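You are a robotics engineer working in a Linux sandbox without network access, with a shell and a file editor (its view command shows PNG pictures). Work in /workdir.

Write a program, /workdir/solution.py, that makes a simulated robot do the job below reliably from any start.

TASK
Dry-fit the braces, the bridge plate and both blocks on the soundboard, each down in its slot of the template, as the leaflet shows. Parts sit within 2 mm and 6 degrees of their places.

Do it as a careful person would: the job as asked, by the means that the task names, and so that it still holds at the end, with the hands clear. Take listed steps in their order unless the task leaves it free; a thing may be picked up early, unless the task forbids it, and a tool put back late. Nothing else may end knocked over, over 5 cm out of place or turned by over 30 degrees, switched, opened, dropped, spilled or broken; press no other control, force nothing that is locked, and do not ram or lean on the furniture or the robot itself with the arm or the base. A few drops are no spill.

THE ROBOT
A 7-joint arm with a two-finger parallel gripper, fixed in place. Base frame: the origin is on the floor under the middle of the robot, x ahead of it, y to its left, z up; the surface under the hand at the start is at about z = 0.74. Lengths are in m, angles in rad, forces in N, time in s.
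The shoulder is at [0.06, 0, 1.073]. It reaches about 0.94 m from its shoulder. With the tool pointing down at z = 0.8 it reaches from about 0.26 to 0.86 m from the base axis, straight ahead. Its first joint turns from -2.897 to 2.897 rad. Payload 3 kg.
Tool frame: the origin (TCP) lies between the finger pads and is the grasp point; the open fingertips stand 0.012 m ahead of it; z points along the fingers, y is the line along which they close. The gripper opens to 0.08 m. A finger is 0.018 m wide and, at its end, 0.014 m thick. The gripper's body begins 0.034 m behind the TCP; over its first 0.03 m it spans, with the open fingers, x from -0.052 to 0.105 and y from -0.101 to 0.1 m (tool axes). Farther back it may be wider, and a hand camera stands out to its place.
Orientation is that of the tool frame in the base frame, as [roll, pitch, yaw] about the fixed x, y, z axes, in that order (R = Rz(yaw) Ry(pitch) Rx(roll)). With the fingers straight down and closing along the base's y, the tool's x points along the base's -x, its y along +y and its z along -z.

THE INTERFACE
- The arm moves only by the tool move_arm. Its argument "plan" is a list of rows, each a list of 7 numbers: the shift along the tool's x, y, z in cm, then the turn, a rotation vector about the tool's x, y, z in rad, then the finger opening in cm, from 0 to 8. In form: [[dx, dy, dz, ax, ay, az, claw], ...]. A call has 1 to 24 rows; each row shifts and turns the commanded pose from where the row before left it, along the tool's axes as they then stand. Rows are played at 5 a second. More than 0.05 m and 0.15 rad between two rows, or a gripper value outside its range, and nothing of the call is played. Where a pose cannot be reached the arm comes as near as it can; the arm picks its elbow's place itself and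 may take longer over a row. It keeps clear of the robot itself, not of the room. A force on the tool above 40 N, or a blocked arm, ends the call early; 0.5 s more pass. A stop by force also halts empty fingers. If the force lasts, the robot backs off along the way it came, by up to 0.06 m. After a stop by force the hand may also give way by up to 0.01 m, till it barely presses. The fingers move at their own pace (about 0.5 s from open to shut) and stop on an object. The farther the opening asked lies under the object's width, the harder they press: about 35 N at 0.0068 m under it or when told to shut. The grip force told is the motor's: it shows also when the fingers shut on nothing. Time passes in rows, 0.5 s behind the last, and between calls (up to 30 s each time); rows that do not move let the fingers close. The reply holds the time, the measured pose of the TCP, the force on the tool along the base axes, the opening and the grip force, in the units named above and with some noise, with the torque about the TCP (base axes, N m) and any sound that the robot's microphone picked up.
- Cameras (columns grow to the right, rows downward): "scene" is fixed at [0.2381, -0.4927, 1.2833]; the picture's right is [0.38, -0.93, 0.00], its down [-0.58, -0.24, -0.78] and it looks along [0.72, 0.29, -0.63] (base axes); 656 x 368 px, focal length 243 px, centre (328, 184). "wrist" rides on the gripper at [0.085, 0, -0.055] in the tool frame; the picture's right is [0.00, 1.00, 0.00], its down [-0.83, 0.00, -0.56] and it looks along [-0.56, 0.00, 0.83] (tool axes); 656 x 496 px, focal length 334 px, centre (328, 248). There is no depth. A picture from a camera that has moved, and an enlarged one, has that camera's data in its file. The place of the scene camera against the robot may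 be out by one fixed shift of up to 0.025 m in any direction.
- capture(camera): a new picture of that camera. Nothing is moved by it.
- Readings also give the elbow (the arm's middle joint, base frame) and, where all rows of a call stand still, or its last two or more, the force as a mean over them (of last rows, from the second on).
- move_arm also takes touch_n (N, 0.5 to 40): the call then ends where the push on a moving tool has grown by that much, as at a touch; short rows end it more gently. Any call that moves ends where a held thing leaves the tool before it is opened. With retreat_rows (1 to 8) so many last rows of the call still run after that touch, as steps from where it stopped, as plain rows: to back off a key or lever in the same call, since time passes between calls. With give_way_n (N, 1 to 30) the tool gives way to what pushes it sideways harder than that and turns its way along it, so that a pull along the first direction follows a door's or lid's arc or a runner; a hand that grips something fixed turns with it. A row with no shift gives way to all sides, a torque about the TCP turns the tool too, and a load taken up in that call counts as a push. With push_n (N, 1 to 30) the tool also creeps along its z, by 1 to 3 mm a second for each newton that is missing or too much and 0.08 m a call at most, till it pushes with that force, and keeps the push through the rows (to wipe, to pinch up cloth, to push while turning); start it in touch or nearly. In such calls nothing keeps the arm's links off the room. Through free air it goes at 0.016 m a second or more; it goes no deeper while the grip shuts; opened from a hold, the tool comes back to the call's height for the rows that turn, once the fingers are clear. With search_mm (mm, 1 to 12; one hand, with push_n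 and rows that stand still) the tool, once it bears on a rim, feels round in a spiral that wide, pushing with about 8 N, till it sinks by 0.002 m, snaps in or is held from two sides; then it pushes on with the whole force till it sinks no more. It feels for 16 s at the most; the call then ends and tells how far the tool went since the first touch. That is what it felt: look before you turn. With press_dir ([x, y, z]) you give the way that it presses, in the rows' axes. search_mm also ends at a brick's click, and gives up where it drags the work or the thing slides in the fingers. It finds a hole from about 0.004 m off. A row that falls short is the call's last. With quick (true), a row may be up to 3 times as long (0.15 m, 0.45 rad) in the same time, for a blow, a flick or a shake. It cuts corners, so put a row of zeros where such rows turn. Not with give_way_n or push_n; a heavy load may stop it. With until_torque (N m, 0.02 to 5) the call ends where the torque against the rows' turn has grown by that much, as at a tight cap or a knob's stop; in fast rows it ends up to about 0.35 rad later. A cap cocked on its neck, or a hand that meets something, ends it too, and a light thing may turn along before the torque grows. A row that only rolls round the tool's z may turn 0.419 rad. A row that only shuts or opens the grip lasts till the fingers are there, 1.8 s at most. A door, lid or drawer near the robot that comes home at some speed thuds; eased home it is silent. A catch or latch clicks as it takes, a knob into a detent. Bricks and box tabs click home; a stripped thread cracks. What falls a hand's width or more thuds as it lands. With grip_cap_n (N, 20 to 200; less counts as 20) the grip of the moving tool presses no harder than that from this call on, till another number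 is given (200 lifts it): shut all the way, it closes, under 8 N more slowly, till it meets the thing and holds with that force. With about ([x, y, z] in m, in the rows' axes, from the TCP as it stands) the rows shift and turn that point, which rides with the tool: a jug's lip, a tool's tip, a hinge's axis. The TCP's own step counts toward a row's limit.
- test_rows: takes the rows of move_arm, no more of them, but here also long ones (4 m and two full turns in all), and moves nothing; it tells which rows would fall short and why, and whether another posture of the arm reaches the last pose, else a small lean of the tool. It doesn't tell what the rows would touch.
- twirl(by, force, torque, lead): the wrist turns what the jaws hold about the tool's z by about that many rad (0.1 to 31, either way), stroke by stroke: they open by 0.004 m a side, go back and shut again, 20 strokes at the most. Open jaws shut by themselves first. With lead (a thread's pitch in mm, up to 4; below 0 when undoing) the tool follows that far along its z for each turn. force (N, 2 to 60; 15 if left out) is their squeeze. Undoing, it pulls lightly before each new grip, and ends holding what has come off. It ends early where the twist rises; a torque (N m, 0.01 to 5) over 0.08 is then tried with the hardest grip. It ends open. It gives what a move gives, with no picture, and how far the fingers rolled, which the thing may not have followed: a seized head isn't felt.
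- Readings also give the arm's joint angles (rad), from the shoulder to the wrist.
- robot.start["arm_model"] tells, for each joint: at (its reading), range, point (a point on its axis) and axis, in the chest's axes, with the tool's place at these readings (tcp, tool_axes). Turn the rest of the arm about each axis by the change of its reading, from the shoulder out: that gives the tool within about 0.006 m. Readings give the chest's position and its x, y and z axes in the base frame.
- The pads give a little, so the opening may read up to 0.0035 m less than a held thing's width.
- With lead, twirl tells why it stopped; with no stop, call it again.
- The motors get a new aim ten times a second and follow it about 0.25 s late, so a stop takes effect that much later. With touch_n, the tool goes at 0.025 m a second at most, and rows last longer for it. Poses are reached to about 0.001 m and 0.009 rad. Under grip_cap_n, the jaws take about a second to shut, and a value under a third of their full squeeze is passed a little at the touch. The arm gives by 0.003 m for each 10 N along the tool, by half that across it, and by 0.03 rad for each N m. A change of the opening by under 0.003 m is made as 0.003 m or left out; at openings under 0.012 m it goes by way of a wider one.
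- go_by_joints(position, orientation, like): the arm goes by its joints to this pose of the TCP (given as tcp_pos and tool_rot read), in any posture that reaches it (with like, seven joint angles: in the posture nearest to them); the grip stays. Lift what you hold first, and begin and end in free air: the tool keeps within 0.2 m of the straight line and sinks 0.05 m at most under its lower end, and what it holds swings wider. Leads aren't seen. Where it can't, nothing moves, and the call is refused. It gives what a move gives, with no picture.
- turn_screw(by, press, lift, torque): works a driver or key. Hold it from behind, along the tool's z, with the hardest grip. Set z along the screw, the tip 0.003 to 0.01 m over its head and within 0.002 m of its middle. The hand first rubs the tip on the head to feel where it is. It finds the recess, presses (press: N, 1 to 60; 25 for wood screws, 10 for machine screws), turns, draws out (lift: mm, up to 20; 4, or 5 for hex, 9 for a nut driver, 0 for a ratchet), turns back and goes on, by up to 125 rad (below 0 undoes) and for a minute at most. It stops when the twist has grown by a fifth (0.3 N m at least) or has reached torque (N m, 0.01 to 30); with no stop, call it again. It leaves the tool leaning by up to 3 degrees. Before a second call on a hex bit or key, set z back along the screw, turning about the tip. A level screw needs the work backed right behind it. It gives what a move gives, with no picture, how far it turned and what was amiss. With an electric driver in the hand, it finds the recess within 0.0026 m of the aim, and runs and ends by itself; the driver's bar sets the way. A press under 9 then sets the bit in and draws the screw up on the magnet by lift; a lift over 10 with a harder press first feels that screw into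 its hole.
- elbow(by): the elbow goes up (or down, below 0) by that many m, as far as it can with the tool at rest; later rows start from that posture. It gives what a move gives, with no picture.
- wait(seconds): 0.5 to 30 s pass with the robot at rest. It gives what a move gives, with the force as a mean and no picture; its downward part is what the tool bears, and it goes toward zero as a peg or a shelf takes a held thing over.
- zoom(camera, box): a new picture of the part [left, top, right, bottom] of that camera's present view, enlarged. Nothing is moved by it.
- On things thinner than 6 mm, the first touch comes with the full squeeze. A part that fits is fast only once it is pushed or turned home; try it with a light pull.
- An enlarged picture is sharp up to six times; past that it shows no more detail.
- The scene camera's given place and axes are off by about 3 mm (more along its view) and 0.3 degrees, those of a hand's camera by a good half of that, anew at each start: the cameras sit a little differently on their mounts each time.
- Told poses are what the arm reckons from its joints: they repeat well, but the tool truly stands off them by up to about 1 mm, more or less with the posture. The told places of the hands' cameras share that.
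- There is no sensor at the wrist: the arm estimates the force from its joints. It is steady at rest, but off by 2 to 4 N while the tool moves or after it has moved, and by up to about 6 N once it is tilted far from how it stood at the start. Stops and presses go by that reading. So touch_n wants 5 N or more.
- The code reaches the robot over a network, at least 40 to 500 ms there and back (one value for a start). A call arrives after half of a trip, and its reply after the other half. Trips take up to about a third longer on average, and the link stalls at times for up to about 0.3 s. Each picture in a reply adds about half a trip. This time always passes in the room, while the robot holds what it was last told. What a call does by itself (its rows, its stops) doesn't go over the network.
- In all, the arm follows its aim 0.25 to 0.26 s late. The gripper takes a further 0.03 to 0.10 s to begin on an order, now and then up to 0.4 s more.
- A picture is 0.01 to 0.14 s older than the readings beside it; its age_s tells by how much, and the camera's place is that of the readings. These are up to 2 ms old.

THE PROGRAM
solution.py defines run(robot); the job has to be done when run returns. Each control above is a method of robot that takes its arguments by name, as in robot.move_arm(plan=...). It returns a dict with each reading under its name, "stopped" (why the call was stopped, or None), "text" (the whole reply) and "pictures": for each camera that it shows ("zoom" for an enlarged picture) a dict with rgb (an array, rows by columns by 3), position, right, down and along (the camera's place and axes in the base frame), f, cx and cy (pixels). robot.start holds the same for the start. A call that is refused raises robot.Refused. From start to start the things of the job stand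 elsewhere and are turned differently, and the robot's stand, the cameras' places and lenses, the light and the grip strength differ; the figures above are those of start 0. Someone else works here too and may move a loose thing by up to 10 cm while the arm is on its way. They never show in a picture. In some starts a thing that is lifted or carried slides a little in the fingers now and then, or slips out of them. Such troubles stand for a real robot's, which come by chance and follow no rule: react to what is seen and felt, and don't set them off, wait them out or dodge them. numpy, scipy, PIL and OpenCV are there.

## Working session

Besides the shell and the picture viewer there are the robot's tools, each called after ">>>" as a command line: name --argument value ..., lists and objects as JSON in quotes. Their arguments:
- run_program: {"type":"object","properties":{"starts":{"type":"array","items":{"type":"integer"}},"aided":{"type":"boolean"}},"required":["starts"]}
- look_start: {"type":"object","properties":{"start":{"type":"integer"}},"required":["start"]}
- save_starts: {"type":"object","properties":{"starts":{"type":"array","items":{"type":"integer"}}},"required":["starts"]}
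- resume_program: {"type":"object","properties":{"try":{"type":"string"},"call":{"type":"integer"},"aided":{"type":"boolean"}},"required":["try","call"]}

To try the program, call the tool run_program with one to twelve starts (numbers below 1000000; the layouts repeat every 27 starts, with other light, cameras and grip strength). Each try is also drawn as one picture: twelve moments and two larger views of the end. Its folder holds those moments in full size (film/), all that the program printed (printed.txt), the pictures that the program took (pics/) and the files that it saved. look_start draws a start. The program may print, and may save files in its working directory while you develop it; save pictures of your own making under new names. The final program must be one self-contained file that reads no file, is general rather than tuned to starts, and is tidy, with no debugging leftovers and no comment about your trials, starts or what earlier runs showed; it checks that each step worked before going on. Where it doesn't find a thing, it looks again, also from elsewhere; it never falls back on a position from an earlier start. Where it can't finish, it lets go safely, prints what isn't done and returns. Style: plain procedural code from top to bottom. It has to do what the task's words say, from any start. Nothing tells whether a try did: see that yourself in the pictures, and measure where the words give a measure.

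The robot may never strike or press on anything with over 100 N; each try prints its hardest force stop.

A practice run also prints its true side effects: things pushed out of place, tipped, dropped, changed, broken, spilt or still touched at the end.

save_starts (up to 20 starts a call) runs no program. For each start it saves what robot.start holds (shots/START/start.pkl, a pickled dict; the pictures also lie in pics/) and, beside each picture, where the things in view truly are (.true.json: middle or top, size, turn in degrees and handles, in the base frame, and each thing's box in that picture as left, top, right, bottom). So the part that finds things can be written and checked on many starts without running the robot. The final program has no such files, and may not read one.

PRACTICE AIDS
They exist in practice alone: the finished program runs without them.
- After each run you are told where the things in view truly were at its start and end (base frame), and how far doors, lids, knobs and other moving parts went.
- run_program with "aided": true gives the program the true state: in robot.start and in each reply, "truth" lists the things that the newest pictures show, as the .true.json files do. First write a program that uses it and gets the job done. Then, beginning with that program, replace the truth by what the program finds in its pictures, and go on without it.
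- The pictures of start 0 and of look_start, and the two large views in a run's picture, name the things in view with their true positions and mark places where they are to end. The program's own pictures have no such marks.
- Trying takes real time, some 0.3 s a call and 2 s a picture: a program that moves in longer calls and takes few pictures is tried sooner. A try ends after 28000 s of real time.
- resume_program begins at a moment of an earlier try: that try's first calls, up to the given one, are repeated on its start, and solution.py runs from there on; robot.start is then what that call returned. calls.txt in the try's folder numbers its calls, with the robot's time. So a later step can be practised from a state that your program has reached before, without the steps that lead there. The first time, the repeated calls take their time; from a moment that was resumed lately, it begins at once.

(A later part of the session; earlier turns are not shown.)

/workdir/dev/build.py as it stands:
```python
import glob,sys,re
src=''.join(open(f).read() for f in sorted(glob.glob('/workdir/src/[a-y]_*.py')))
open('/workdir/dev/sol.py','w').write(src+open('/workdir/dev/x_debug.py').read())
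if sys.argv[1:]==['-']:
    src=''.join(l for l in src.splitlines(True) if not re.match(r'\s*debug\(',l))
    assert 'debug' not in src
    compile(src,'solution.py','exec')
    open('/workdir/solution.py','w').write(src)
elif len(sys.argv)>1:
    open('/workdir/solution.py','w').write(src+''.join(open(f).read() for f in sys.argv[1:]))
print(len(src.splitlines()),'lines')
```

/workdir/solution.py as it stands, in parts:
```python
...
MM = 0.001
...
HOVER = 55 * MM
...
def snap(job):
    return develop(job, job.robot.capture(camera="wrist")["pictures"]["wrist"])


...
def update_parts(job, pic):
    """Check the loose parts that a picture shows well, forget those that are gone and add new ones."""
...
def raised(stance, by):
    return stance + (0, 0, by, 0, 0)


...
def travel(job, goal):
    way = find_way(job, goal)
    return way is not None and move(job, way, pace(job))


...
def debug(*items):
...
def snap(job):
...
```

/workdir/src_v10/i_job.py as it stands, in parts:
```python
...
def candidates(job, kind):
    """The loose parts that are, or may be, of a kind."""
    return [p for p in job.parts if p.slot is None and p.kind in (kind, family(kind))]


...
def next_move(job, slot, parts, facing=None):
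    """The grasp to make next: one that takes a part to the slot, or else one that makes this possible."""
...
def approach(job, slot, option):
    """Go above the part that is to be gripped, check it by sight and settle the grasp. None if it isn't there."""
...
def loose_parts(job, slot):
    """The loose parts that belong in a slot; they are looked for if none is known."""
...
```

```bash
cd /workdir; cat src/i_job.py
```

```text
# ---------------------------------------------------------------- the job

def candidates(job, kind):
    """The loose parts that are, or may be, of a kind."""
    return [p for p in job.parts if p.slot is None and p.kind in (kind, family(kind))]


def missing(job):
    """The kinds of which fewer parts are known than the template takes."""
    found, wanted = [family(p.kind) for p in job.parts], [family(slot[0]) for slot in SLOTS]
    return [kind for kind in dict.fromkeys(wanted) if found.count(kind) < wanted.count(kind)]


def survey_view(job, view):
    x, y, distance, yaw, tilt = view
    point = apply(job.board, (x * MM, y * MM, -BOARD))
    return look_at(job, point, distance * MM, heading(job.board) + yaw * DEG, tilt * DEG)


def view_down(job, point, distance):
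    return look_at(job, point, distance, np.arctan2(point[1], point[0]), 0)


def survey(job, kinds):
    """Look over the bench, from one place after another, till every part of these kinds is known."""
    for view in SURVEY:
        if set(kinds) & set(missing(job)):
            update_parts(job, survey_view(job, view))


def read_notch(job, part):
    """Look at a cross brace from the side to tell which of the two it is and where its notch lies."""
    for tilt, turn in ((35, 0), (48, 0), (40, np.pi)):
        pic = side_view(job, part, tilt, turn)
        update_parts(job, pic)
        for other in candidates(job, "cross brace"):
            sight = apply(inverse(other.pose), pic.camera[:3, 3])
            found = notch_side(pic, other) if other.seen is pic and abs(sight[1]) > 0.4 * sight[2] else None
            if found:
                other.kind, other.pose = found[0], other.pose @ frame(turn=(0, 0, np.pi * (found[1] < 0)))
        if part.kind != "cross brace" or part not in job.parts:
            return


def first_grasp(job, options, serves):
    """The best of these grasps or, if parts are in its way, the first grasp that clears them away."""
    tried, waiting = [], [o.part for o in serves]
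    for option in sorted(options, key=lambda o: o.cost + 14 * len(o.blockers)):
        if not option.blockers:
            option.serves = serves
            return option
        if len(serves) < 2 and option.blockers not in tried and not any(p.slot or p in waiting for p in option.blockers):
            tried.append(option.blockers)
            clearing = [first_grasp(job, pick_options(job, p), serves + [option]) for p in option.blockers]
            if all(clearing):
                return min(clearing, key=lambda o: o.cost)
    return None


def find_stray(job, kind, spot):
    """Look for a part that may lie anywhere and any way round: first about a spot, then all over."""
    close, best = max(0.17, SIZES[kind][0] * MM), (None, 0.3)
    for view in [None] + BOARD_VIEWS[:1] + SURVEY:
        pic = survey_view(job, view) if view else view_down(job, spot, 0.28)
        known = list(job.parts)
        update_parts(job, pic)
        # What seems to be the part is looked at again, from straight above.
        job.parts = [p for p in job.parts if p in known or p.kind != kind]
        for middle, *_ in stray_patches(job, pic, kind, spot)[:3]:
            found = fit_stray(job, view_down(job, middle, close), kind, middle)
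            best = max(best, found, key=lambda f: f[1])
            if best[1] > 0.6:
                return best[0]
        if view and best[0]:
            break
    return best[0]


def on_its_back(job, part):
    """From above a brace looks the same upside down, so it is looked at from the side."""
    pic = side_view(job, part)
    standing, turned = (fit_part(pic, kind, part.pose, explained(job, pic), RESTING, [4 * MM, 2 * MM, MM])[2]
                        for kind in (part.kind, part.kind + ON_BACK))
    debug("  back?", standing, turned)
    return turned > max(standing + 0.15, 0.8)


def rescue(job, part, shift_first):
    """Make one move toward standing a part on the free bench. Tells whether there was any to make."""
    if LYING in part.kind and SIZES[part.kind][0] > 70 and not part.stray and roll_up(job, part):
        return True
    option = first_grasp(job, pick_options(job, part), [])
    if (option is None or shift_first and part.stray) and shift_clear(job, part):
        return True
    if option:
        job.claw = float(option.opening)
        if not (travel(job, raised(option.stance, HOVER)) and pick(job, option) and park(job)):
            job.failed.append(option.stance)
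            give_up_hold(job)
    return option is not None


def recover(job, kind, spot, slot):
    """Find a part that isn't where it should be, and see to it that it stands on the bench again or in the slot."""
    for attempt in range(8):
        part = find_stray(job, kind, spot) if job.time < TIME_LIMIT else None
        if part is None:
            debug("not found")
            return
        debug("found", part.kind, inverse(job.board) @ part.pose, part.stray)
        # A part that has been tried for in vain at one place may well rest on something there.
        part.stray |= attempt == 0 and sum(np.linalg.norm(part.pose[:3, 3] - p) < 4 * MM for p in job.lost_at) >= 3
        if part.kind == kind and kind.endswith(("brace", "bar")) and not part.stray and on_its_back(job, part):
            part.kind += ON_BACK
        # A block's ends look alike: one that has toppled is taken to have its underside toward where it stood.
        if "block" + LYING in part.kind and underside(part) @ (job.stood_at - part.pose[:3, 3]) < 0:
            part.pose = part.pose @ frame(turn=(0, 0, np.pi))
        job.parts.append(part)
        if not (part.stray or LYING in part.kind) or settle(job, part, slot) or not rescue(job, part, attempt % 3 == 2):
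            return
        if LYING in part.kind:
            job.stood_at = part.pose[:3, 3] + underside(part)
        spot = part.pose[:3, 3]
        job.parts.remove(part)


def next_move(job, slot, parts, facing=None):
    """The grasp to make next: one that takes a part to the slot, or else one that makes this possible."""
    options = [option for part in parts for option in pick_options(job, part)]
    plan_fitting(job, options, slot)
    for option in options:
        option.cost += 5 * (facing is not None and abs(option.stance[3] - facing) > 1)
    return first_grasp(job, options, [])


def approach(job, slot, option):
    """Go above the part that is to be gripped, check it by sight and settle the grasp. None if it isn't there."""
    for _ in range(4):
        part, above = option.part, raised(option.stance, HOVER)
        job.claw = float(option.opening)
        if not travel(job, above):
            return option, False
        pic = snap(job)
        update_parts(job, pic)
        if part.seen is not pic:
            debug("not confirmed")
            return option, False
        better = next_move(job, slot, [part] if part.kind == slot[0] else candidates(job, slot[0]), above[3])
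        if better is None:
            return option, False
        option, change = better, raised(better.stance, HOVER) - above
        if option.part is part and np.linalg.norm(change[3:]) < 0.45:
            return option, np.linalg.norm(change[:3]) < 15 * MM or travel(job, above + change)
        debug("replanned")
    return option, False


def loose_parts(job, slot):
    """The loose parts that belong in a slot; they are looked for if none is known."""
    kind = slot[0]
    if not candidates(job, kind):
        survey(job, [family(kind)])
    if not candidates(job, kind):
        recover(job, family(kind), job.board[:3, 3], slot)
    for part in candidates(job, kind):
        if part.kind == "cross brace" and part in job.parts:
            read_notch(job, part)
    return [p for p in candidates(job, kind) if p.kind == kind]


def look_again(job, part, slot):
    """Forget where a part was taken to be, and find it anew."""
    job.parts = [p for p in job.parts if p is not part]
    job.lost_at.append(part.pose[:3, 3])
    if family(part.kind) in missing(job):
        recover(job, family(part.kind), part.pose[:3, 3], slot)


def clear_blocks(job, slot):
    """A fitted block leaves the hand no room at the slots beside it, so it goes back on the bench meanwhile."""
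    for block in [p for p in job.parts if p.slot and "block" in p.kind]:
        if np.hypot(block.slot[1] - slot[1], block.slot[2] - slot[2]) < 120:
            its_slot, block.slot = block.slot, None
            rescue(job, block, False)
            look_again(job, block, its_slot)


def attempt_slot(job, slot):
    """Make one move toward filling a slot: fit its part, or clear the way for that."""
    clear_blocks(job, slot)
    parts = loose_parts(job, slot)
    option = next_move(job, slot, parts)
    if option is None:
        debug("no plan")
        for part in parts[:1]:
            shift_clear(job, part)
            look_again(job, part, slot)
        if not parts:
            job.parts = [p for p in job.parts if p.slot or family(p.kind) != family(slot[0])]
        return
    debug("plan", option.part.kind, option.hold, option.cost, option.goal is not None)
    straighten_arm(job)
    option, ready = approach(job, slot, option)
    part, job.stood_at = option.part, option.part.pose[:3, 3]
    if ready and pick(job, option) and (park(job) if option.goal is None else insert(job, option)):
        if option.goal is None:
            return
        if sits_in_slot(job, side_view(job, part), part):
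            part.slot = slot
            return
    elif ready:
        debug("TROUBLE", job.opening / MM)
        give_up_hold(job)
    job.failed.append(option.stance)
    look_again(job, part, slot)


def filled(job, slot):
    return any(p.slot is slot for p in job.parts)


def fill(job, slot):
    """Put the right part into a slot. Tells whether it sits there."""
    debug("slot", slot)
    for _ in range(ATTEMPTS):
        if filled(job, slot) or job.time > TIME_LIMIT:
            break
        try:
            attempt_slot(job, slot)
        except (job.robot.Refused, ValueError, cv2.error) as error:
            print(f"A move with the {slot[0]} was broken off: {error}")
            take_stand(job)
            give_up_hold(job)
    return filled(job, slot)


def inspect(job):
    """Look over the whole template. Tells whether all parts sit in their slots.

    From straight above an empty slot looks like its part, so where there is any doubt side views decide.
    """
    debug("slot", ("end",))
    pics, all_sit = [survey_view(job, view) for view in BOARD_VIEWS], True
    for part in [p for p in job.parts if p.slot]:
        sits = {sits_in_slot(job, pic, part) for pic in pics} - {None}
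        if sits != {True}:
            sits = {sits_in_slot(job, side_view(job, part, 35, turn), part) for turn in (0, np.pi)} - {None}
        if sits == {False}:
            slot, part.slot, all_sit = part.slot, None, False
            look_again(job, part, slot)
    return all_sit


def run(robot):
    job = new_job(robot)
    if not (find_board(job) and calibrate(job)):
        move(job, [raised(job.stance, 50 * MM)])
        print("Nothing is fitted: the template was not found.")
        return
    survey(job, missing(job))
    for _ in range(3):
        if not all(fill(job, slot) for slot in SLOTS) or inspect(job):
            break
    travel(job, HOME)
    left = [slot[0] for slot in SLOTS if not filled(job, slot)]
    print("Not fitted: " + ", ".join(left) if left else "All parts sit in their slots.")
```

```bash
cd /workdir; python3 - <<'EOF'
p='src/i_job.py'
s=open(p).read()
old=s[s.index("def approach(job, slot, option):"):s.index("def loose_parts(job, slot):")]
new='''def approach(job, slot, option):
    """Go above the part that is to be gripped and check it by sight. Gives the grasp, and whether it can be made."""
    for look in range(4):
        part, above = option.part, raised(option.stance, HOVER)
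        job.claw = float(option.opening)
        if not travel(job, above):
            return option, False
        pic = snap(job)
        update_parts(job, pic)
        if part.seen is not pic:
            debug("not confirmed")
            return option, False
        better = next_move(job, slot, [part] if part.kind == slot[0] else candidates(job, slot[0]), above[3])
        if better is None:
            return option, False
        option, change = better, raised(better.stance, HOVER) - above
        same_way = np.linalg.norm(change[3:]) < 0.45
        if option.part is part and (same_way or look > 1):
            return option, same_way and np.linalg.norm(change[:3]) < 15 * MM or travel(job, above + change)
        debug("replanned")
    return option, False


'''
s=s.replace(old,new)
open(p,'w').write(s)
EOF
rm -rf src_v11; cp -r src src_v11; python3 dev/build.py -; python3 dev/lint.py; cp solution.py dev/final_c.py; wc -l solution.py; grep -n "debug\|truth" solution.py; python3 -c "import solution"
```

```text
1571 lines
unused top {'_', 'run'}
long lines []
1571 solution.py
```

>>> run_program --starts '[120,121,122,123,124,125,126,127,128,129,130,131]' --aided false

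```text
start 120: the program ran to its end; ended at 838 s after 327 calls; force stops 0; side effects: none; picture: runs/081_start120/film.png
truly, at the start (base frame, m): lower cross brace middle [0.629, 0.21, 0.748], turned 9.0 degrees; upper cross brace middle [0.66, 0.257, 0.747], turned 0.0 degrees; transverse bar middle [0.662, 0.295, 0.747], turned -1.0 degrees; long tone bar middle [0.687, 0.334, 0.746], turned 7.0 degrees; short tone bar middle [0.736, 0.375, 0.746], turned 9.0 degrees; finger brace middle [0.46, -0.294, 0.746], turned -31.0 degrees; finger brace middle [0.683, -0.331, 0.746], turned 7.0 degrees; finger brace middle [0.485, -0.369, 0.746], turned 28.0 degrees; finger brace middle [0.559, -0.385, 0.746], turned 6.0 degrees; finger brace middle [0.657, -0.384, 0.746], turned -17.0 degrees; finger brace middle [0.568, -0.425, 0.746], turned -5.0 degrees; cedar brace middle [0.581, -0.478, 0.745], turned 14.0 degrees; cedar brace middle [0.657, -0.456, 0.745], turned -26.0 degrees; cedar brace middle [0.501, -0.513, 0.745], turned 33.0 degrees; cedar brace middle [0.593, -0.534, 0.745], turned -2.0 degrees; neck block middle [0.777, -0.362, 0.774], turned -95.0 degrees
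truly, at the end (base frame, m): lower cross brace middle [0.635, -0.055, 0.768], turned -45.0 degrees; upper cross brace middle [0.695, -0.055, 0.768], turned -135.0 degrees; transverse bar middle [0.665, -0.207, 0.768], turned 0.0 degrees; long tone bar middle [0.67, 0.041, 0.767], turned 13.0 degrees; short tone bar middle [0.641, 0.069, 0.767], turned 13.0 degrees; finger brace middle [0.585, -0.052, 0.767], turned 45.0 degrees; finger brace middle [0.558, -0.023, 0.767], turned 45.0 degrees; finger brace middle [0.613, -0.08, 0.767], turned 45.0 degrees; finger brace middle [0.716, -0.08, 0.767], turned -45.0 degrees; finger brace middle [0.745, -0.051, 0.767], turned -45.0 degrees; finger brace middle [0.772, -0.023, 0.767], turned -45.0 degrees; cedar brace middle [0.613, -0.176, 0.766], turned 90.0 degrees; cedar brace middle [0.722, -0.238, 0.766], turned 0.0 degrees; cedar brace middle [0.608, -0.238, 0.766], turned 0.0 degrees; cedar brace middle [0.717, -0.176, 0.766], turned -90.0 degrees; neck block middle [0.665, -0.257, 0.795], turned -90.0 degrees
All parts sit in their slots.

start 121: the program ran to its end; ended at 1034 s after 398 calls; force stops 0; side effects: none; picture: runs/081_start121/film.png
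truly, at the start (base frame, m): lower cross brace middle [0.787, 0.198, 0.748], turned 3.0 degrees; upper cross brace middle [0.69, 0.249, 0.747], turned 2.0 degrees; transverse bar middle [0.734, 0.294, 0.747], turned -4.0 degrees; long tone bar middle [0.637, 0.336, 0.746], turned 3.0 degrees; short tone bar middle [0.73, 0.383, 0.746], turned 17.0 degrees; finger brace middle [0.479, -0.326, 0.746], turned 31.0 degrees; finger brace middle [0.684, -0.343, 0.746], turned 14.0 degrees; finger brace middle [0.532, -0.381, 0.746], turned 21.0 degrees; finger brace middle [0.623, -0.374, 0.746], turned 34.0 degrees; finger brace middle [0.571, -0.437, 0.746], turned -16.0 degrees; finger brace middle [0.69, -0.411, 0.746], turned -1.0 degrees; cedar brace middle [0.496, -0.425, 0.745], turned -26.0 degrees; cedar brace middle [0.671, -0.457, 0.745], turned -28.0 degrees; cedar brace middle [0.442, -0.454, 0.745], turned -3.0 degrees; cedar brace middle [0.738, -0.547, 0.745], turned -21.0 degrees; neck block middle [0.769, -0.348, 0.774], turned -114.0 degrees
truly, at the end (base frame, m): lower cross brace middle [0.634, -0.055, 0.768], turned -45.0 degrees; upper cross brace middle [0.695, -0.055, 0.768], turned -135.0 degrees; transverse bar middle [0.665, -0.207, 0.768], turned 0.0 degrees; long tone bar middle [0.67, 0.041, 0.767], turned 13.0 degrees; short tone bar middle [0.641, 0.069, 0.767], turned 13.0 degrees; finger brace middle [0.557, -0.023, 0.767], turned 45.0 degrees; finger brace middle [0.585, -0.051, 0.767], turned 45.0 degrees; finger brace middle [0.716, -0.08, 0.767], turned -45.0 degrees; finger brace middle [0.613, -0.08, 0.767], turned 45.0 degrees; finger brace middle [0.773, -0.023, 0.767], turned -45.0 degrees; finger brace middle [0.744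, -0.051, 0.767], turned -45.0 degrees; cedar brace middle [0.722, -0.238, 0.766], turned 0.0 degrees; cedar brace middle [0.717, -0.176, 0.766], turned -90.0 degrees; cedar brace middle [0.613, -0.176, 0.766], turned -90.0 degrees; cedar brace middle [0.608, -0.238, 0.766], turned -180.0 degrees; neck block middle [0.665, -0.257, 0.795], turned -90.0 degrees
All parts sit in their slots.

start 122: the program ran to its end; ended at 977 s after 342 calls; force stops 0; side effects: none; picture: runs/081_start122/film.png
truly, at the start (base frame, m): lower cross brace middle [0.624, 0.195, 0.748], turned 3.0 degrees; upper cross brace middle [0.674, 0.25, 0.747], turned -2.0 degrees; transverse bar middle [0.689, 0.294, 0.747], turned 0.0 degrees; long tone bar middle [0.608, 0.328, 0.746], turned -2.0 degrees; short tone bar middle [0.59, 0.391, 0.746], turned -9.0 degrees; finger brace middle [0.496, -0.339, 0.746], turned -19.0 degrees; finger brace middle [0.615, -0.342, 0.746], turned 17.0 degrees; finger brace middle [0.572, -0.387, 0.746], turned -15.0 degrees; finger brace middle [0.687, -0.343, 0.746], turned -10.0 degrees; finger brace middle [0.647, -0.474, 0.746], turned 21.0 degrees; finger brace middle [0.646, -0.385, 0.746], turned 27.0 degrees; cedar brace middle [0.456, -0.439, 0.745], turned -26.0 degrees; cedar brace middle [0.722, -0.392, 0.745], turned -11.0 degrees; cedar brace middle [0.581, -0.466, 0.745], turned 28.0 degrees; cedar brace middle [0.654, -0.55, 0.745], turned 11.0 degrees; neck block middle [0.775, -0.341, 0.774], turned -74.0 degrees
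truly, at the end (base frame, m): lower cross brace middle [0.634, -0.055, 0.768], turned -45.0 degrees; upper cross brace middle [0.694, -0.055, 0.768], turned -135.0 degrees; transverse bar middle [0.666, -0.207, 0.768], turned 0.0 degrees; long tone bar middle [0.67, 0.041, 0.767], turned 13.0 degrees; short tone bar middle [0.641, 0.069, 0.767], turned 13.0 degrees; finger brace middle [0.585, -0.051, 0.767], turned 45.0 degrees; finger brace middle [0.613, -0.08, 0.767], turned 45.0 degrees; finger brace middle [0.717, -0.079, 0.767], turned -45.0 degrees; finger brace middle [0.557, -0.023, 0.767], turned 45.0 degrees; finger brace middle [0.772, -0.023, 0.767], turned -45.0 degrees; finger brace middle [0.744, -0.051, 0.767], turned -45.0 degrees; cedar brace middle [0.613, -0.176, 0.766], turned -90.0 degrees; cedar brace middle [0.722, -0.238, 0.766], turned 0.0 degrees; cedar brace middle [0.717, -0.176, 0.766], turned 90.0 degrees; cedar brace middle [0.608, -0.238, 0.766], turned 0.0 degrees; neck block middle [0.665, -0.257, 0.795], turned -90.0 degrees
All parts sit in their slots.

start 123: the program ran to its end; ended at 888 s after 364 calls; force stops 0; side effects: none; picture: runs/081_start123/film.png
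truly, at the start (base frame, m): lower cross brace middle [0.67, 0.19, 0.748], turned -4.0 degrees; upper cross brace middle [0.719, 0.242, 0.747], turned 0.0 degrees; transverse bar middle [0.669, 0.287, 0.747], turned -6.0 degrees; long tone bar middle [0.621, 0.328, 0.746], turned 0.0 degrees; short tone bar middle [0.621, 0.411, 0.746], turned -22.0 degrees; finger brace middle [0.481, -0.353, 0.746], turned 2.0 degrees; finger brace middle [0.626, -0.339, 0.746], turned 7.0 degrees; finger brace middle [0.519, -0.39, 0.746], turned -17.0 degrees; finger brace middle [0.635, -0.394, 0.746], turned -11.0 degrees; finger brace middle [0.552, -0.426, 0.746], turned -5.0 degrees; finger brace middle [0.65, -0.425, 0.746], turned 0.0 degrees; cedar brace middle [0.533, -0.461, 0.745], turned -15.0 degrees; cedar brace middle [0.626, -0.457, 0.745], turned -8.0 degrees; cedar brace middle [0.594, -0.564, 0.745], turned -7.0 degrees; cedar brace middle [0.724, -0.451, 0.745], turned -15.0 degrees; neck block middle [0.812, -0.354, 0.774], turned -59.0 degrees
truly, at the end (base frame, m): lower cross brace middle [0.635, -0.055, 0.768], turned -45.0 degrees; upper cross brace middle [0.694, -0.055, 0.768], turned -135.0 degrees; transverse bar middle [0.665, -0.207, 0.768], turned 0.0 degrees; long tone bar middle [0.67, 0.041, 0.767], turned 13.0 degrees; short tone bar middle [0.641, 0.069, 0.767], turned 13.0 degrees; finger brace middle [0.585, -0.051, 0.767], turned 45.0 degrees; finger brace middle [0.557, -0.023, 0.767], turned 45.0 degrees; finger brace middle [0.716, -0.08, 0.767], turned -45.0 degrees; finger brace middle [0.613, -0.08, 0.767], turned 45.0 degrees; finger brace middle [0.773, -0.023, 0.767], turned -45.0 degrees; finger brace middle [0.744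, -0.051, 0.767], turned 135.0 degrees; cedar brace middle [0.613, -0.176, 0.766], turned -90.0 degrees; cedar brace middle [0.722, -0.238, 0.766], turned 0.0 degrees; cedar brace middle [0.717, -0.176, 0.766], turned -89.0 degrees; cedar brace middle [0.608, -0.238, 0.766], turned 0.0 degrees; neck block middle [0.665, -0.257, 0.795], turned -90.0 degrees
All parts sit in their slots.

start 124: the program ran to its end; ended at 980 s after 361 calls; force stops 0; side effects: none; picture: runs/081_start124/film.png
truly, at the start (base frame, m): lower cross brace middle [0.76, 0.194, 0.748], turned 2.0 degrees; upper cross brace middle [0.711, 0.24, 0.747], turned -3.0 degrees; transverse bar middle [0.662, 0.288, 0.747], turned -2.0 degrees; long tone bar middle [0.727, 0.318, 0.746], turned 1.0 degrees; short tone bar middle [0.696, 0.351, 0.746], turned -7.0 degrees; finger brace middle [0.433, -0.255, 0.746], turned -28.0 degrees; finger brace middle [0.581, -0.344, 0.746], turned -34.0 degrees; finger brace middle [0.463, -0.312, 0.746], turned -21.0 degrees; finger brace middle [0.681, -0.348, 0.746], turned 0.0 degrees; finger brace middle [0.533, -0.405, 0.746], turned -21.0 degrees; finger brace middle [0.714, -0.42, 0.746], turned 34.0 degrees; cedar brace middle [0.443, -0.389, 0.745], turned -25.0 degrees; cedar brace middle [0.618, -0.471, 0.745], turned 10.0 degrees; cedar brace middle [0.521, -0.537, 0.745], turned -18.0 degrees; cedar brace middle [0.541, -0.466, 0.745], turned 33.0 degrees; neck block middle [0.806, -0.354, 0.774], turned -103.0 degrees
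truly, at the end (base frame, m): lower cross brace middle [0.634, -0.055, 0.768], turned -45.0 degrees; upper cross brace middle [0.695, -0.055, 0.768], turned -135.0 degrees; transverse bar middle [0.665, -0.207, 0.768], turned 0.0 degrees; long tone bar middle [0.669, 0.041, 0.767], turned 13.0 degrees; short tone bar middle [0.641, 0.069, 0.767], turned 13.0 degrees; finger brace middle [0.557, -0.023, 0.767], turned 45.0 degrees; finger brace middle [0.716, -0.079, 0.767], turned -45.0 degrees; finger brace middle [0.586, -0.052, 0.767], turned 45.0 degrees; finger brace middle [0.614, -0.08, 0.767], turned 46.0 degrees; finger brace middle [0.745, -0.051, 0.767], turned -45.0 degrees; finger brace middle [0.773, -0.023, 0.767], turned -45.0 degrees; cedar brace middle [0.722, -0.238, 0.766], turned 0.0 degrees; cedar brace middle [0.613, -0.176, 0.766], turned 90.0 degrees; cedar brace middle [0.608, -0.238, 0.766], turned 1.0 degrees; cedar brace middle [0.717, -0.176, 0.766], turned 90.0 degrees; neck block middle [0.665, -0.257, 0.795], turned -90.0 degrees
All parts sit in their slots.

start 125: the program ran to its end; ended at 1014 s after 372 calls; force stops 0; side effects: none; picture: runs/081_start125/film.png
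truly, at the start (base frame, m): lower cross brace middle [0.694, 0.201, 0.748], turned 5.0 degrees; upper cross brace middle [0.693, 0.25, 0.747], turned -4.0 degrees; transverse bar middle [0.635, 0.297, 0.747], turned 1.0 degrees; long tone bar middle [0.707, 0.337, 0.746], turned -3.0 degrees; short tone bar middle [0.708, 0.407, 0.746], turned -39.0 degrees; finger brace middle [0.492, -0.363, 0.746], turned -19.0 degrees; finger brace middle [0.57, -0.329, 0.746], turned -4.0 degrees; finger brace middle [0.641, -0.337, 0.746], turned 2.0 degrees; finger brace middle [0.58, -0.365, 0.746], turned 4.0 degrees; finger brace middle [0.588, -0.403, 0.746], turned -29.0 degrees; finger brace middle [0.729, -0.44, 0.746], turned 3.0 degrees; cedar brace middle [0.484, -0.444, 0.745], turned -5.0 degrees; cedar brace middle [0.615, -0.471, 0.745], turned 12.0 degrees; cedar brace middle [0.693, -0.541, 0.745], turned -23.0 degrees; cedar brace middle [0.617, -0.514, 0.745], turned -23.0 degrees; neck block middle [0.825, -0.354, 0.774], turned -105.0 degrees
truly, at the end (base frame, m): lower cross brace middle [0.634, -0.055, 0.768], turned -45.0 degrees; upper cross brace middle [0.694, -0.055, 0.768], turned -135.0 degrees; transverse bar middle [0.665, -0.207, 0.768], turned 0.0 degrees; long tone bar middle [0.67, 0.041, 0.767], turned 13.0 degrees; short tone bar middle [0.641, 0.069, 0.767], turned 13.0 degrees; finger brace middle [0.717, -0.08, 0.767], turned -45.0 degrees; finger brace middle [0.557, -0.023, 0.767], turned 45.0 degrees; finger brace middle [0.585, -0.052, 0.767], turned 45.0 degrees; finger brace middle [0.614, -0.079, 0.767], turned 46.0 degrees; finger brace middle [0.744, -0.052, 0.767], turned -45.0 degrees; finger brace middle [0.773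, -0.023, 0.767], turned -46.0 degrees; cedar brace middle [0.722, -0.238, 0.766], turned 0.0 degrees; cedar brace middle [0.613, -0.176, 0.766], turned 90.0 degrees; cedar brace middle [0.608, -0.238, 0.766], turned 0.0 degrees; cedar brace middle [0.717, -0.176, 0.766], turned -90.0 degrees; neck block middle [0.665, -0.257, 0.795], turned -90.0 degrees
All parts sit in their slots.

start 126: the program ran to its end; ended at 975 s after 345 calls; force stops 0; side effects: none; picture: runs/081_start126/film.png
truly, at the start (base frame, m): lower cross brace middle [0.57, 0.201, 0.748], turned 2.0 degrees; upper cross brace middle [0.596, 0.246, 0.747], turned -6.0 degrees; transverse bar middle [0.689, 0.292, 0.747], turned 0.0 degrees; long tone bar middle [0.666, 0.33, 0.746], turned -8.0 degrees; short tone bar middle [0.662, 0.403, 0.746], turned -18.0 degrees; finger brace middle [0.489, -0.316, 0.746], turned -21.0 degrees; finger brace middle [0.652, -0.359, 0.746], turned 9.0 degrees; finger brace middle [0.517, -0.386, 0.746], turned 34.0 degrees; finger brace middle [0.631, -0.393, 0.746], turned 2.0 degrees; finger brace middle [0.457, -0.373, 0.746], turned 20.0 degrees; finger brace middle [0.677, -0.427, 0.746], turned -11.0 degrees; cedar brace middle [0.517, -0.502, 0.745], turned -7.0 degrees; cedar brace middle [0.728, -0.383, 0.745], turned 23.0 degrees; cedar brace middle [0.445, -0.472, 0.745], turned 12.0 degrees; cedar brace middle [0.574, -0.472, 0.745], turned -28.0 degrees; neck block middle [0.845, -0.36, 0.774], turned -102.0 degrees
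truly, at the end (base frame, m): lower cross brace middle [0.635, -0.055, 0.768], turned -45.0 degrees; upper cross brace middle [0.695, -0.055, 0.768], turned -135.0 degrees; transverse bar middle [0.665, -0.207, 0.768], turned 0.0 degrees; long tone bar middle [0.67, 0.041, 0.767], turned 13.0 degrees; short tone bar middle [0.641, 0.069, 0.767], turned 13.0 degrees; finger brace middle [0.558, -0.023, 0.767], turned 46.0 degrees; finger brace middle [0.614, -0.08, 0.767], turned 45.0 degrees; finger brace middle [0.585, -0.051, 0.767], turned 45.0 degrees; finger brace middle [0.744, -0.051, 0.767], turned -45.0 degrees; finger brace middle [0.716, -0.08, 0.767], turned -45.0 degrees; finger brace middle [0.772, -0.023, 0.767], turned -45.0 degrees; cedar brace middle [0.717, -0.176, 0.766], turned -90.0 degrees; cedar brace middle [0.608, -0.238, 0.766], turned 0.0 degrees; cedar brace middle [0.722, -0.238, 0.766], turned 0.0 degrees; cedar brace middle [0.613, -0.176, 0.766], turned -90.0 degrees; neck block middle [0.665, -0.257, 0.795], turned -90.0 degrees
All parts sit in their slots.

start 127: the program ran to its end; ended at 930 s after 374 calls; force stops 1, the hardest at 40 N; side effects: none; picture: runs/081_start127/film.png
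truly, at the start (base frame, m): lower cross brace middle [0.638, 0.196, 0.748], turned -3.0 degrees; upper cross brace middle [0.671, 0.243, 0.747], turned 0.0 degrees; transverse bar middle [0.642, 0.292, 0.747], turned -4.0 degrees; long tone bar middle [0.653, 0.339, 0.746], turned -1.0 degrees; short tone bar middle [0.747, 0.407, 0.746], turned 3.0 degrees; finger brace middle [0.45, -0.249, 0.746], turned 7.0 degrees; finger brace middle [0.74, -0.357, 0.746], turned 17.0 degrees; finger brace middle [0.565, -0.39, 0.746], turned -17.0 degrees; finger brace middle [0.67, -0.342, 0.746], turned 30.0 degrees; finger brace middle [0.533, -0.341, 0.746], turned 10.0 degrees; finger brace middle [0.583, -0.426, 0.746], turned 1.0 degrees; cedar brace middle [0.453, -0.442, 0.745], turned -18.0 degrees; cedar brace middle [0.592, -0.456, 0.745], turned 0.0 degrees; cedar brace middle [0.608, -0.523, 0.745], turned -18.0 degrees; neck block middle [0.841, -0.34, 0.774], turned -102.0 degrees; tail block middle [0.842, -0.403, 0.774], turned -122.0 degrees
truly, at the end (base frame, m): lower cross brace middle [0.635, -0.055, 0.768], turned -45.0 degrees; upper cross brace middle [0.695, -0.054, 0.768], turned -135.0 degrees; transverse bar middle [0.665, -0.207, 0.768], turned 0.0 degrees; long tone bar middle [0.67, 0.041, 0.767], turned 13.0 degrees; short tone bar middle [0.641, 0.069, 0.767], turned 13.0 degrees; finger brace middle [0.557, -0.024, 0.767], turned 45.0 degrees; finger brace middle [0.716, -0.079, 0.767], turned -45.0 degrees; finger brace middle [0.744, -0.051, 0.767], turned -45.0 degrees; finger brace middle [0.614, -0.079, 0.767], turned 45.0 degrees; finger brace middle [0.586, -0.051, 0.767], turned 46.0 degrees; finger brace middle [0.772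, -0.023, 0.767], turned -45.0 degrees; cedar brace middle [0.722, -0.238, 0.766], turned 0.0 degrees; cedar brace middle [0.608, -0.238, 0.766], turned 0.0 degrees; cedar brace middle [0.613, -0.176, 0.766], turned 90.0 degrees; cedar brace middle [0.717, -0.176, 0.766], turned -90.0 degrees; neck block middle [0.665, -0.257, 0.795], turned -90.0 degrees
All parts sit in their slots.

start 128: the program ran to its end; ended at 1020 s after 418 calls; force stops 0; side effects: none; picture: runs/081_start128/film.png
truly, at the start (base frame, m): lower cross brace middle [0.603, 0.204, 0.748], turned 4.0 degrees; upper cross brace middle [0.659, 0.247, 0.747], turned 4.0 degrees; transverse bar middle [0.642, 0.302, 0.747], turned 1.0 degrees; long tone bar middle [0.601, 0.336, 0.746], turned 5.0 degrees; short tone bar middle [0.65, 0.418, 0.746], turned -3.0 degrees; finger brace middle [0.46, -0.265, 0.746], turned 19.0 degrees; finger brace middle [0.617, -0.35, 0.746], turned 30.0 degrees; finger brace middle [0.481, -0.351, 0.746], turned 34.0 degrees; finger brace middle [0.708, -0.339, 0.746], turned -4.0 degrees; finger brace middle [0.551, -0.378, 0.746], turned -21.0 degrees; finger brace middle [0.611, -0.429, 0.746], turned -5.0 degrees; cedar brace middle [0.502, -0.454, 0.745], turned 14.0 degrees; cedar brace middle [0.754, -0.505, 0.745], turned 0.0 degrees; cedar brace middle [0.44, -0.422, 0.745], turned 20.0 degrees; cedar brace middle [0.57, -0.471, 0.745], turned 10.0 degrees; neck block middle [0.793, -0.347, 0.774], turned -80.0 degrees
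truly, at the end (base frame, m): lower cross brace middle [0.635, -0.055, 0.768], turned -45.0 degrees; upper cross brace middle [0.695, -0.055, 0.768], turned -135.0 degrees; transverse bar middle [0.665, -0.207, 0.768], turned 0.0 degrees; long tone bar middle [0.67, 0.041, 0.767], turned 13.0 degrees; short tone bar middle [0.641, 0.069, 0.767], turned 13.0 degrees; finger brace middle [0.585, -0.052, 0.767], turned 45.0 degrees; finger brace middle [0.613, -0.08, 0.767], turned 45.0 degrees; finger brace middle [0.717, -0.08, 0.767], turned -45.0 degrees; finger brace middle [0.557, -0.023, 0.767], turned 45.0 degrees; finger brace middle [0.744, -0.051, 0.767], turned -46.0 degrees; finger brace middle [0.772, -0.023, 0.767], turned -45.0 degrees; cedar brace middle [0.613, -0.176, 0.766], turned 90.0 degrees; cedar brace middle [0.608, -0.238, 0.766], turned 0.0 degrees; cedar brace middle [0.722, -0.238, 0.766], turned 0.0 degrees; cedar brace middle [0.717, -0.176, 0.766], turned 90.0 degrees; neck block middle [0.665, -0.257, 0.795], turned -90.0 degrees
All parts sit in their slots.

start 129: the program ran to its end; ended at 942 s after 365 calls; force stops 0; side effects: none; picture: runs/081_start129/film.png
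truly, at the start (base frame, m): lower cross brace middle [0.676, 0.29, 0.748], turned 4.0 degrees; upper cross brace middle [0.733, 0.348, 0.747], turned -1.0 degrees; transverse bar middle [0.714, 0.388, 0.747], turned -1.0 degrees; long tone bar middle [0.669, 0.433, 0.746], turned -11.0 degrees; short tone bar middle [0.671, 0.517, 0.746], turned -29.0 degrees; finger brace middle [0.546, -0.252, 0.746], turned -7.0 degrees; finger brace middle [0.635, -0.245, 0.746], turned 15.0 degrees; finger brace middle [0.581, -0.288, 0.746], turned -12.0 degrees; finger brace middle [0.675, -0.291, 0.746], turned 10.0 degrees; finger brace middle [0.587, -0.373, 0.746], turned 2.0 degrees; finger brace middle [0.615, -0.337, 0.746], turned -12.0 degrees; cedar brace middle [0.475, -0.355, 0.745], turned -29.0 degrees; cedar brace middle [0.511, -0.309, 0.745], turned -13.0 degrees; cedar brace middle [0.651, -0.374, 0.745], turned -5.0 degrees; cedar brace middle [0.609, -0.429, 0.745], turned -28.0 degrees; neck block middle [0.783, -0.234, 0.774], turned -89.0 degrees
truly, at the end (base frame, m): lower cross brace middle [0.635, 0.045, 0.768], turned -45.0 degrees; upper cross brace middle [0.695, 0.045, 0.768], turned -135.0 degrees; transverse bar middle [0.665, -0.107, 0.768], turned 0.0 degrees; long tone bar middle [0.67, 0.141, 0.767], turned 13.0 degrees; short tone bar middle [0.641, 0.17, 0.767], turned 13.0 degrees; finger brace middle [0.557, 0.077, 0.767], turned 45.0 degrees; finger brace middle [0.613, 0.02, 0.767], turned 45.0 degrees; finger brace middle [0.585, 0.049, 0.767], turned 45.0 degrees; finger brace middle [0.716, 0.021, 0.767], turned -45.0 degrees; finger brace middle [0.773, 0.077, 0.767], turned -45.0 degrees; finger brace middle [0.744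, 0.049, 0.767], turned -45.0 degrees; cedar brace middle [0.722, -0.138, 0.766], turned 0.0 degrees; cedar brace middle [0.608, -0.138, 0.766], turned 0.0 degrees; cedar brace middle [0.613, -0.076, 0.766], turned -90.0 degrees; cedar brace middle [0.717, -0.076, 0.766], turned -90.0 degrees; neck block middle [0.665, -0.157, 0.795], turned -90.0 degrees
All parts sit in their slots.

start 130: the program ran to its end; ended at 895 s after 351 calls; force stops 0; side effects: none; picture: runs/081_start130/film.png
truly, at the start (base frame, m): lower cross brace middle [0.691, 0.21, 0.748], turned 3.0 degrees; upper cross brace middle [0.601, 0.25, 0.747], turned -4.0 degrees; transverse bar middle [0.636, 0.299, 0.747], turned -4.0 degrees; long tone bar middle [0.675, 0.33, 0.746], turned 0.0 degrees; short tone bar middle [0.582, 0.396, 0.746], turned -6.0 degrees; finger brace middle [0.558, -0.337, 0.746], turned -19.0 degrees; finger brace middle [0.659, -0.353, 0.746], turned -12.0 degrees; finger brace middle [0.462, -0.345, 0.746], turned -9.0 degrees; finger brace middle [0.582, -0.379, 0.746], turned 20.0 degrees; finger brace middle [0.567, -0.434, 0.746], turned 10.0 degrees; finger brace middle [0.682, -0.448, 0.746], turned 3.0 degrees; cedar brace middle [0.467, -0.395, 0.745], turned 3.0 degrees; cedar brace middle [0.58, -0.468, 0.745], turned 17.0 degrees; cedar brace middle [0.578, -0.539, 0.745], turned -17.0 degrees; cedar brace middle [0.521, -0.506, 0.745], turned -5.0 degrees; neck block middle [0.844, -0.332, 0.774], turned -64.0 degrees
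truly, at the end (base frame, m): lower cross brace middle [0.635, -0.055, 0.768], turned -45.0 degrees; upper cross brace middle [0.695, -0.055, 0.768], turned -135.0 degrees; transverse bar middle [0.665, -0.207, 0.768], turned 0.0 degrees; long tone bar middle [0.67, 0.041, 0.767], turned 13.0 degrees; short tone bar middle [0.641, 0.069, 0.767], turned 13.0 degrees; finger brace middle [0.557, -0.023, 0.767], turned 45.0 degrees; finger brace middle [0.614, -0.079, 0.767], turned 45.0 degrees; finger brace middle [0.585, -0.052, 0.767], turned 45.0 degrees; finger brace middle [0.716, -0.08, 0.767], turned -45.0 degrees; finger brace middle [0.745, -0.051, 0.767], turned -45.0 degrees; finger brace middle [0.773, -0.023, 0.767], turned -45.0 degrees; cedar brace middle [0.608, -0.238, 0.766], turned 0.0 degrees; cedar brace middle [0.722, -0.238, 0.766], turned 0.0 degrees; cedar brace middle [0.717, -0.176, 0.766], turned -90.0 degrees; cedar brace middle [0.613, -0.176, 0.766], turned -90.0 degrees; neck block middle [0.665, -0.257, 0.795], turned -90.0 degrees
All parts sit in their slots.

start 131: the program ran to its end; ended at 875 s after 354 calls; force stops 1, the hardest at 40 N; side effects: none; picture: runs/081_start131/film.png
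truly, at the start (base frame, m): lower cross brace middle [0.725, 0.187, 0.748], turned -2.0 degrees; upper cross brace middle [0.629, 0.243, 0.747], turned 2.0 degrees; transverse bar middle [0.712, 0.288, 0.747], turned 0.0 degrees; long tone bar middle [0.742, 0.322, 0.746], turned 5.0 degrees; short tone bar middle [0.682, 0.415, 0.746], turned -14.0 degrees; finger brace middle [0.526, -0.357, 0.746], turned 8.0 degrees; finger brace middle [0.598, -0.338, 0.746], turned -24.0 degrees; finger brace middle [0.507, -0.32, 0.746], turned -8.0 degrees; finger brace middle [0.708, -0.395, 0.746], turned 7.0 degrees; finger brace middle [0.665, -0.456, 0.746], turned -9.0 degrees; finger brace middle [0.611, -0.394, 0.746], turned -6.0 degrees; cedar brace middle [0.47, -0.414, 0.745], turned -22.0 degrees; cedar brace middle [0.579, -0.462, 0.745], turned -21.0 degrees; cedar brace middle [0.481, -0.473, 0.745], turned -33.0 degrees; cedar brace middle [0.616, -0.538, 0.745], turned 20.0 degrees; neck block middle [0.73, -0.343, 0.774], turned -98.0 degrees
truly, at the end (base frame, m): lower cross brace middle [0.635, -0.055, 0.768], turned -45.0 degrees; upper cross brace middle [0.695, -0.055, 0.768], turned -135.0 degrees; transverse bar middle [0.665, -0.207, 0.768], turned 0.0 degrees; long tone bar middle [0.67, 0.041, 0.767], turned 13.0 degrees; short tone bar middle [0.641, 0.069, 0.767], turned 13.0 degrees; finger brace middle [0.716, -0.08, 0.767], turned -45.0 degrees; finger brace middle [0.586, -0.051, 0.767], turned 45.0 degrees; finger brace middle [0.558, -0.023, 0.767], turned 46.0 degrees; finger brace middle [0.613, -0.08, 0.767], turned -135.0 degrees; finger brace middle [0.772, -0.023, 0.767], turned -45.0 degrees; finger brace middle [0.745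, -0.051, 0.767], turned -45.0 degrees; cedar brace middle [0.608, -0.238, 0.766], turned 0.0 degrees; cedar brace middle [0.722, -0.238, 0.766], turned 0.0 degrees; cedar brace middle [0.613, -0.176, 0.766], turned -90.0 degrees; cedar brace middle [0.717, -0.176, 0.766], turned 90.0 degrees; neck block middle [0.665, -0.257, 0.795], turned -90.0 degrees
All parts sit in their slots.
```

```bash
cd /workdir; cat dev/t_insp.py; ls runs/081_start120 runs/081_start120/film; ls runs/081_start120/pics | tail -12; python3 -c "
from PIL import Image
import glob
for f in sorted(glob.glob('runs/081_start120/film/*'))+['runs/081_start120/film.png']: print(f, Image.open(f).size if f.endswith('png') else '')"
```

```text
"""Replay calibration and seat checks from the pictures of a clean run."""
import sys,glob,json
sys.path.insert(0,'/workdir/dev')
from PIL import Image
import sol
from sol import *
CAM=frame(CAMERA_AT); CAM[:3,:3]=np.column_stack([[0,1,0],[-np.cos(CAMERA_TILT),0,-np.sin(CAMERA_TILT)],[-np.sin(CAMERA_TILT),0,np.cos(CAMERA_TILT)]])
def shots(run):
    out={}
    for f in sorted(glob.glob(f'/workdir/runs/{run}/pics/*_wrist.json')):
        out[int(f.split('/')[-1][:3])]=f
    return out
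def load(job,f):
    shot=json.load(open(f)); shot['rgb']=np.array(Image.open(f.replace('.json','.png')).convert('RGB'))
    told=frame(shot['position']); l,_,r=np.linalg.svd(np.column_stack([shot['right'],shot['down'],shot['along']])); told[:3,:3]=l@r
    job.tool=told@inverse(CAM); return shot
def setup(run):
    S=shots(run); keys=list(S)
    job=SimpleNamespace(mount=np.eye(4),white=np.ones(3,np.float32),parts=[],held=None,opening=0.08,riser=None,claw=0.08,stance=np.zeros(5),joints=[0,0,0,0,0,1,0],shoulder=np.array([0.06,0,1.073]),failed=[],waiting=[])
    job.robot=SimpleNamespace(start={'pictures':{'wrist':load(job,S[0])}},wait=lambda **k:None)
    find_board(job)
    it=iter(keys[1:])
    saved={k:getattr(sol,k) for k in ('look_at','travel','move','note','straighten_arm')}
    sol.look_at=lambda job,*a:develop(job,load(job,S[next(it)]))
    sol.travel=lambda *a:True; sol.move=lambda job,w,s=0,touch_n=0:touch_n!=5; sol.straighten_arm=lambda j:None
    def n(job,r): job.tool=frame((0,0,0.7612+TIP+TEMPLATE))
    sol.note=n
    assert calibrate(job)
    for k,v in saved.items(): setattr(sol,k,v)
    job.parts=[Part(s[0],job.board@slot_pose(s),s) for s in SLOTS]
    return job,S
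if __name__=='__main__':
    job,S=setup(sys.argv[1])
    for n in map(int,sys.argv[3:]):
        pic=develop(job,load(job,S[n])); print(n,sits_in_slot(job,pic,job.parts[int(sys.argv[2])]))
runs/081_start120:
calls.txt
film
film.png
pics
printed.txt
solution.py

runs/081_start120/film:
00_0s.png
01_35s.png
02_63s.png
03_106s.png
04_137s.png
05_174s.png
06_218s.png
07_278s.png
08_376s.png
09_545s.png
10_678s.png
11_838s.png
350_wrist.json
350_wrist.png
357_wrist.json
357_wrist.png
367_wrist.json
367_wrist.png
369_wrist.json
369_wrist.png
371_wrist.json
371_wrist.png
373_wrist.json
373_wrist.png
runs/081_start120/film/00_0s.png (640, 400)
runs/081_start120/film/01_35s.png (640, 400)
runs/081_start120/film/02_63s.png (640, 400)
runs/081_start120/film/03_106s.png (640, 400)
runs/081_start120/film/04_137s.png (640, 400)
runs/081_start120/film/05_174s.png (640, 400)
runs/081_start120/film/06_218s.png (640, 400)
runs/081_start120/film/07_278s.png (640, 400)
runs/081_start120/film/08_376s.png (640, 400)
runs/081_start120/film/09_545s.png (640, 400)
runs/081_start120/film/10_678s.png (640, 400)
runs/081_start120/film/11_838s.png (640, 400)
runs/081_start120/film.png (1280, 1000)
```

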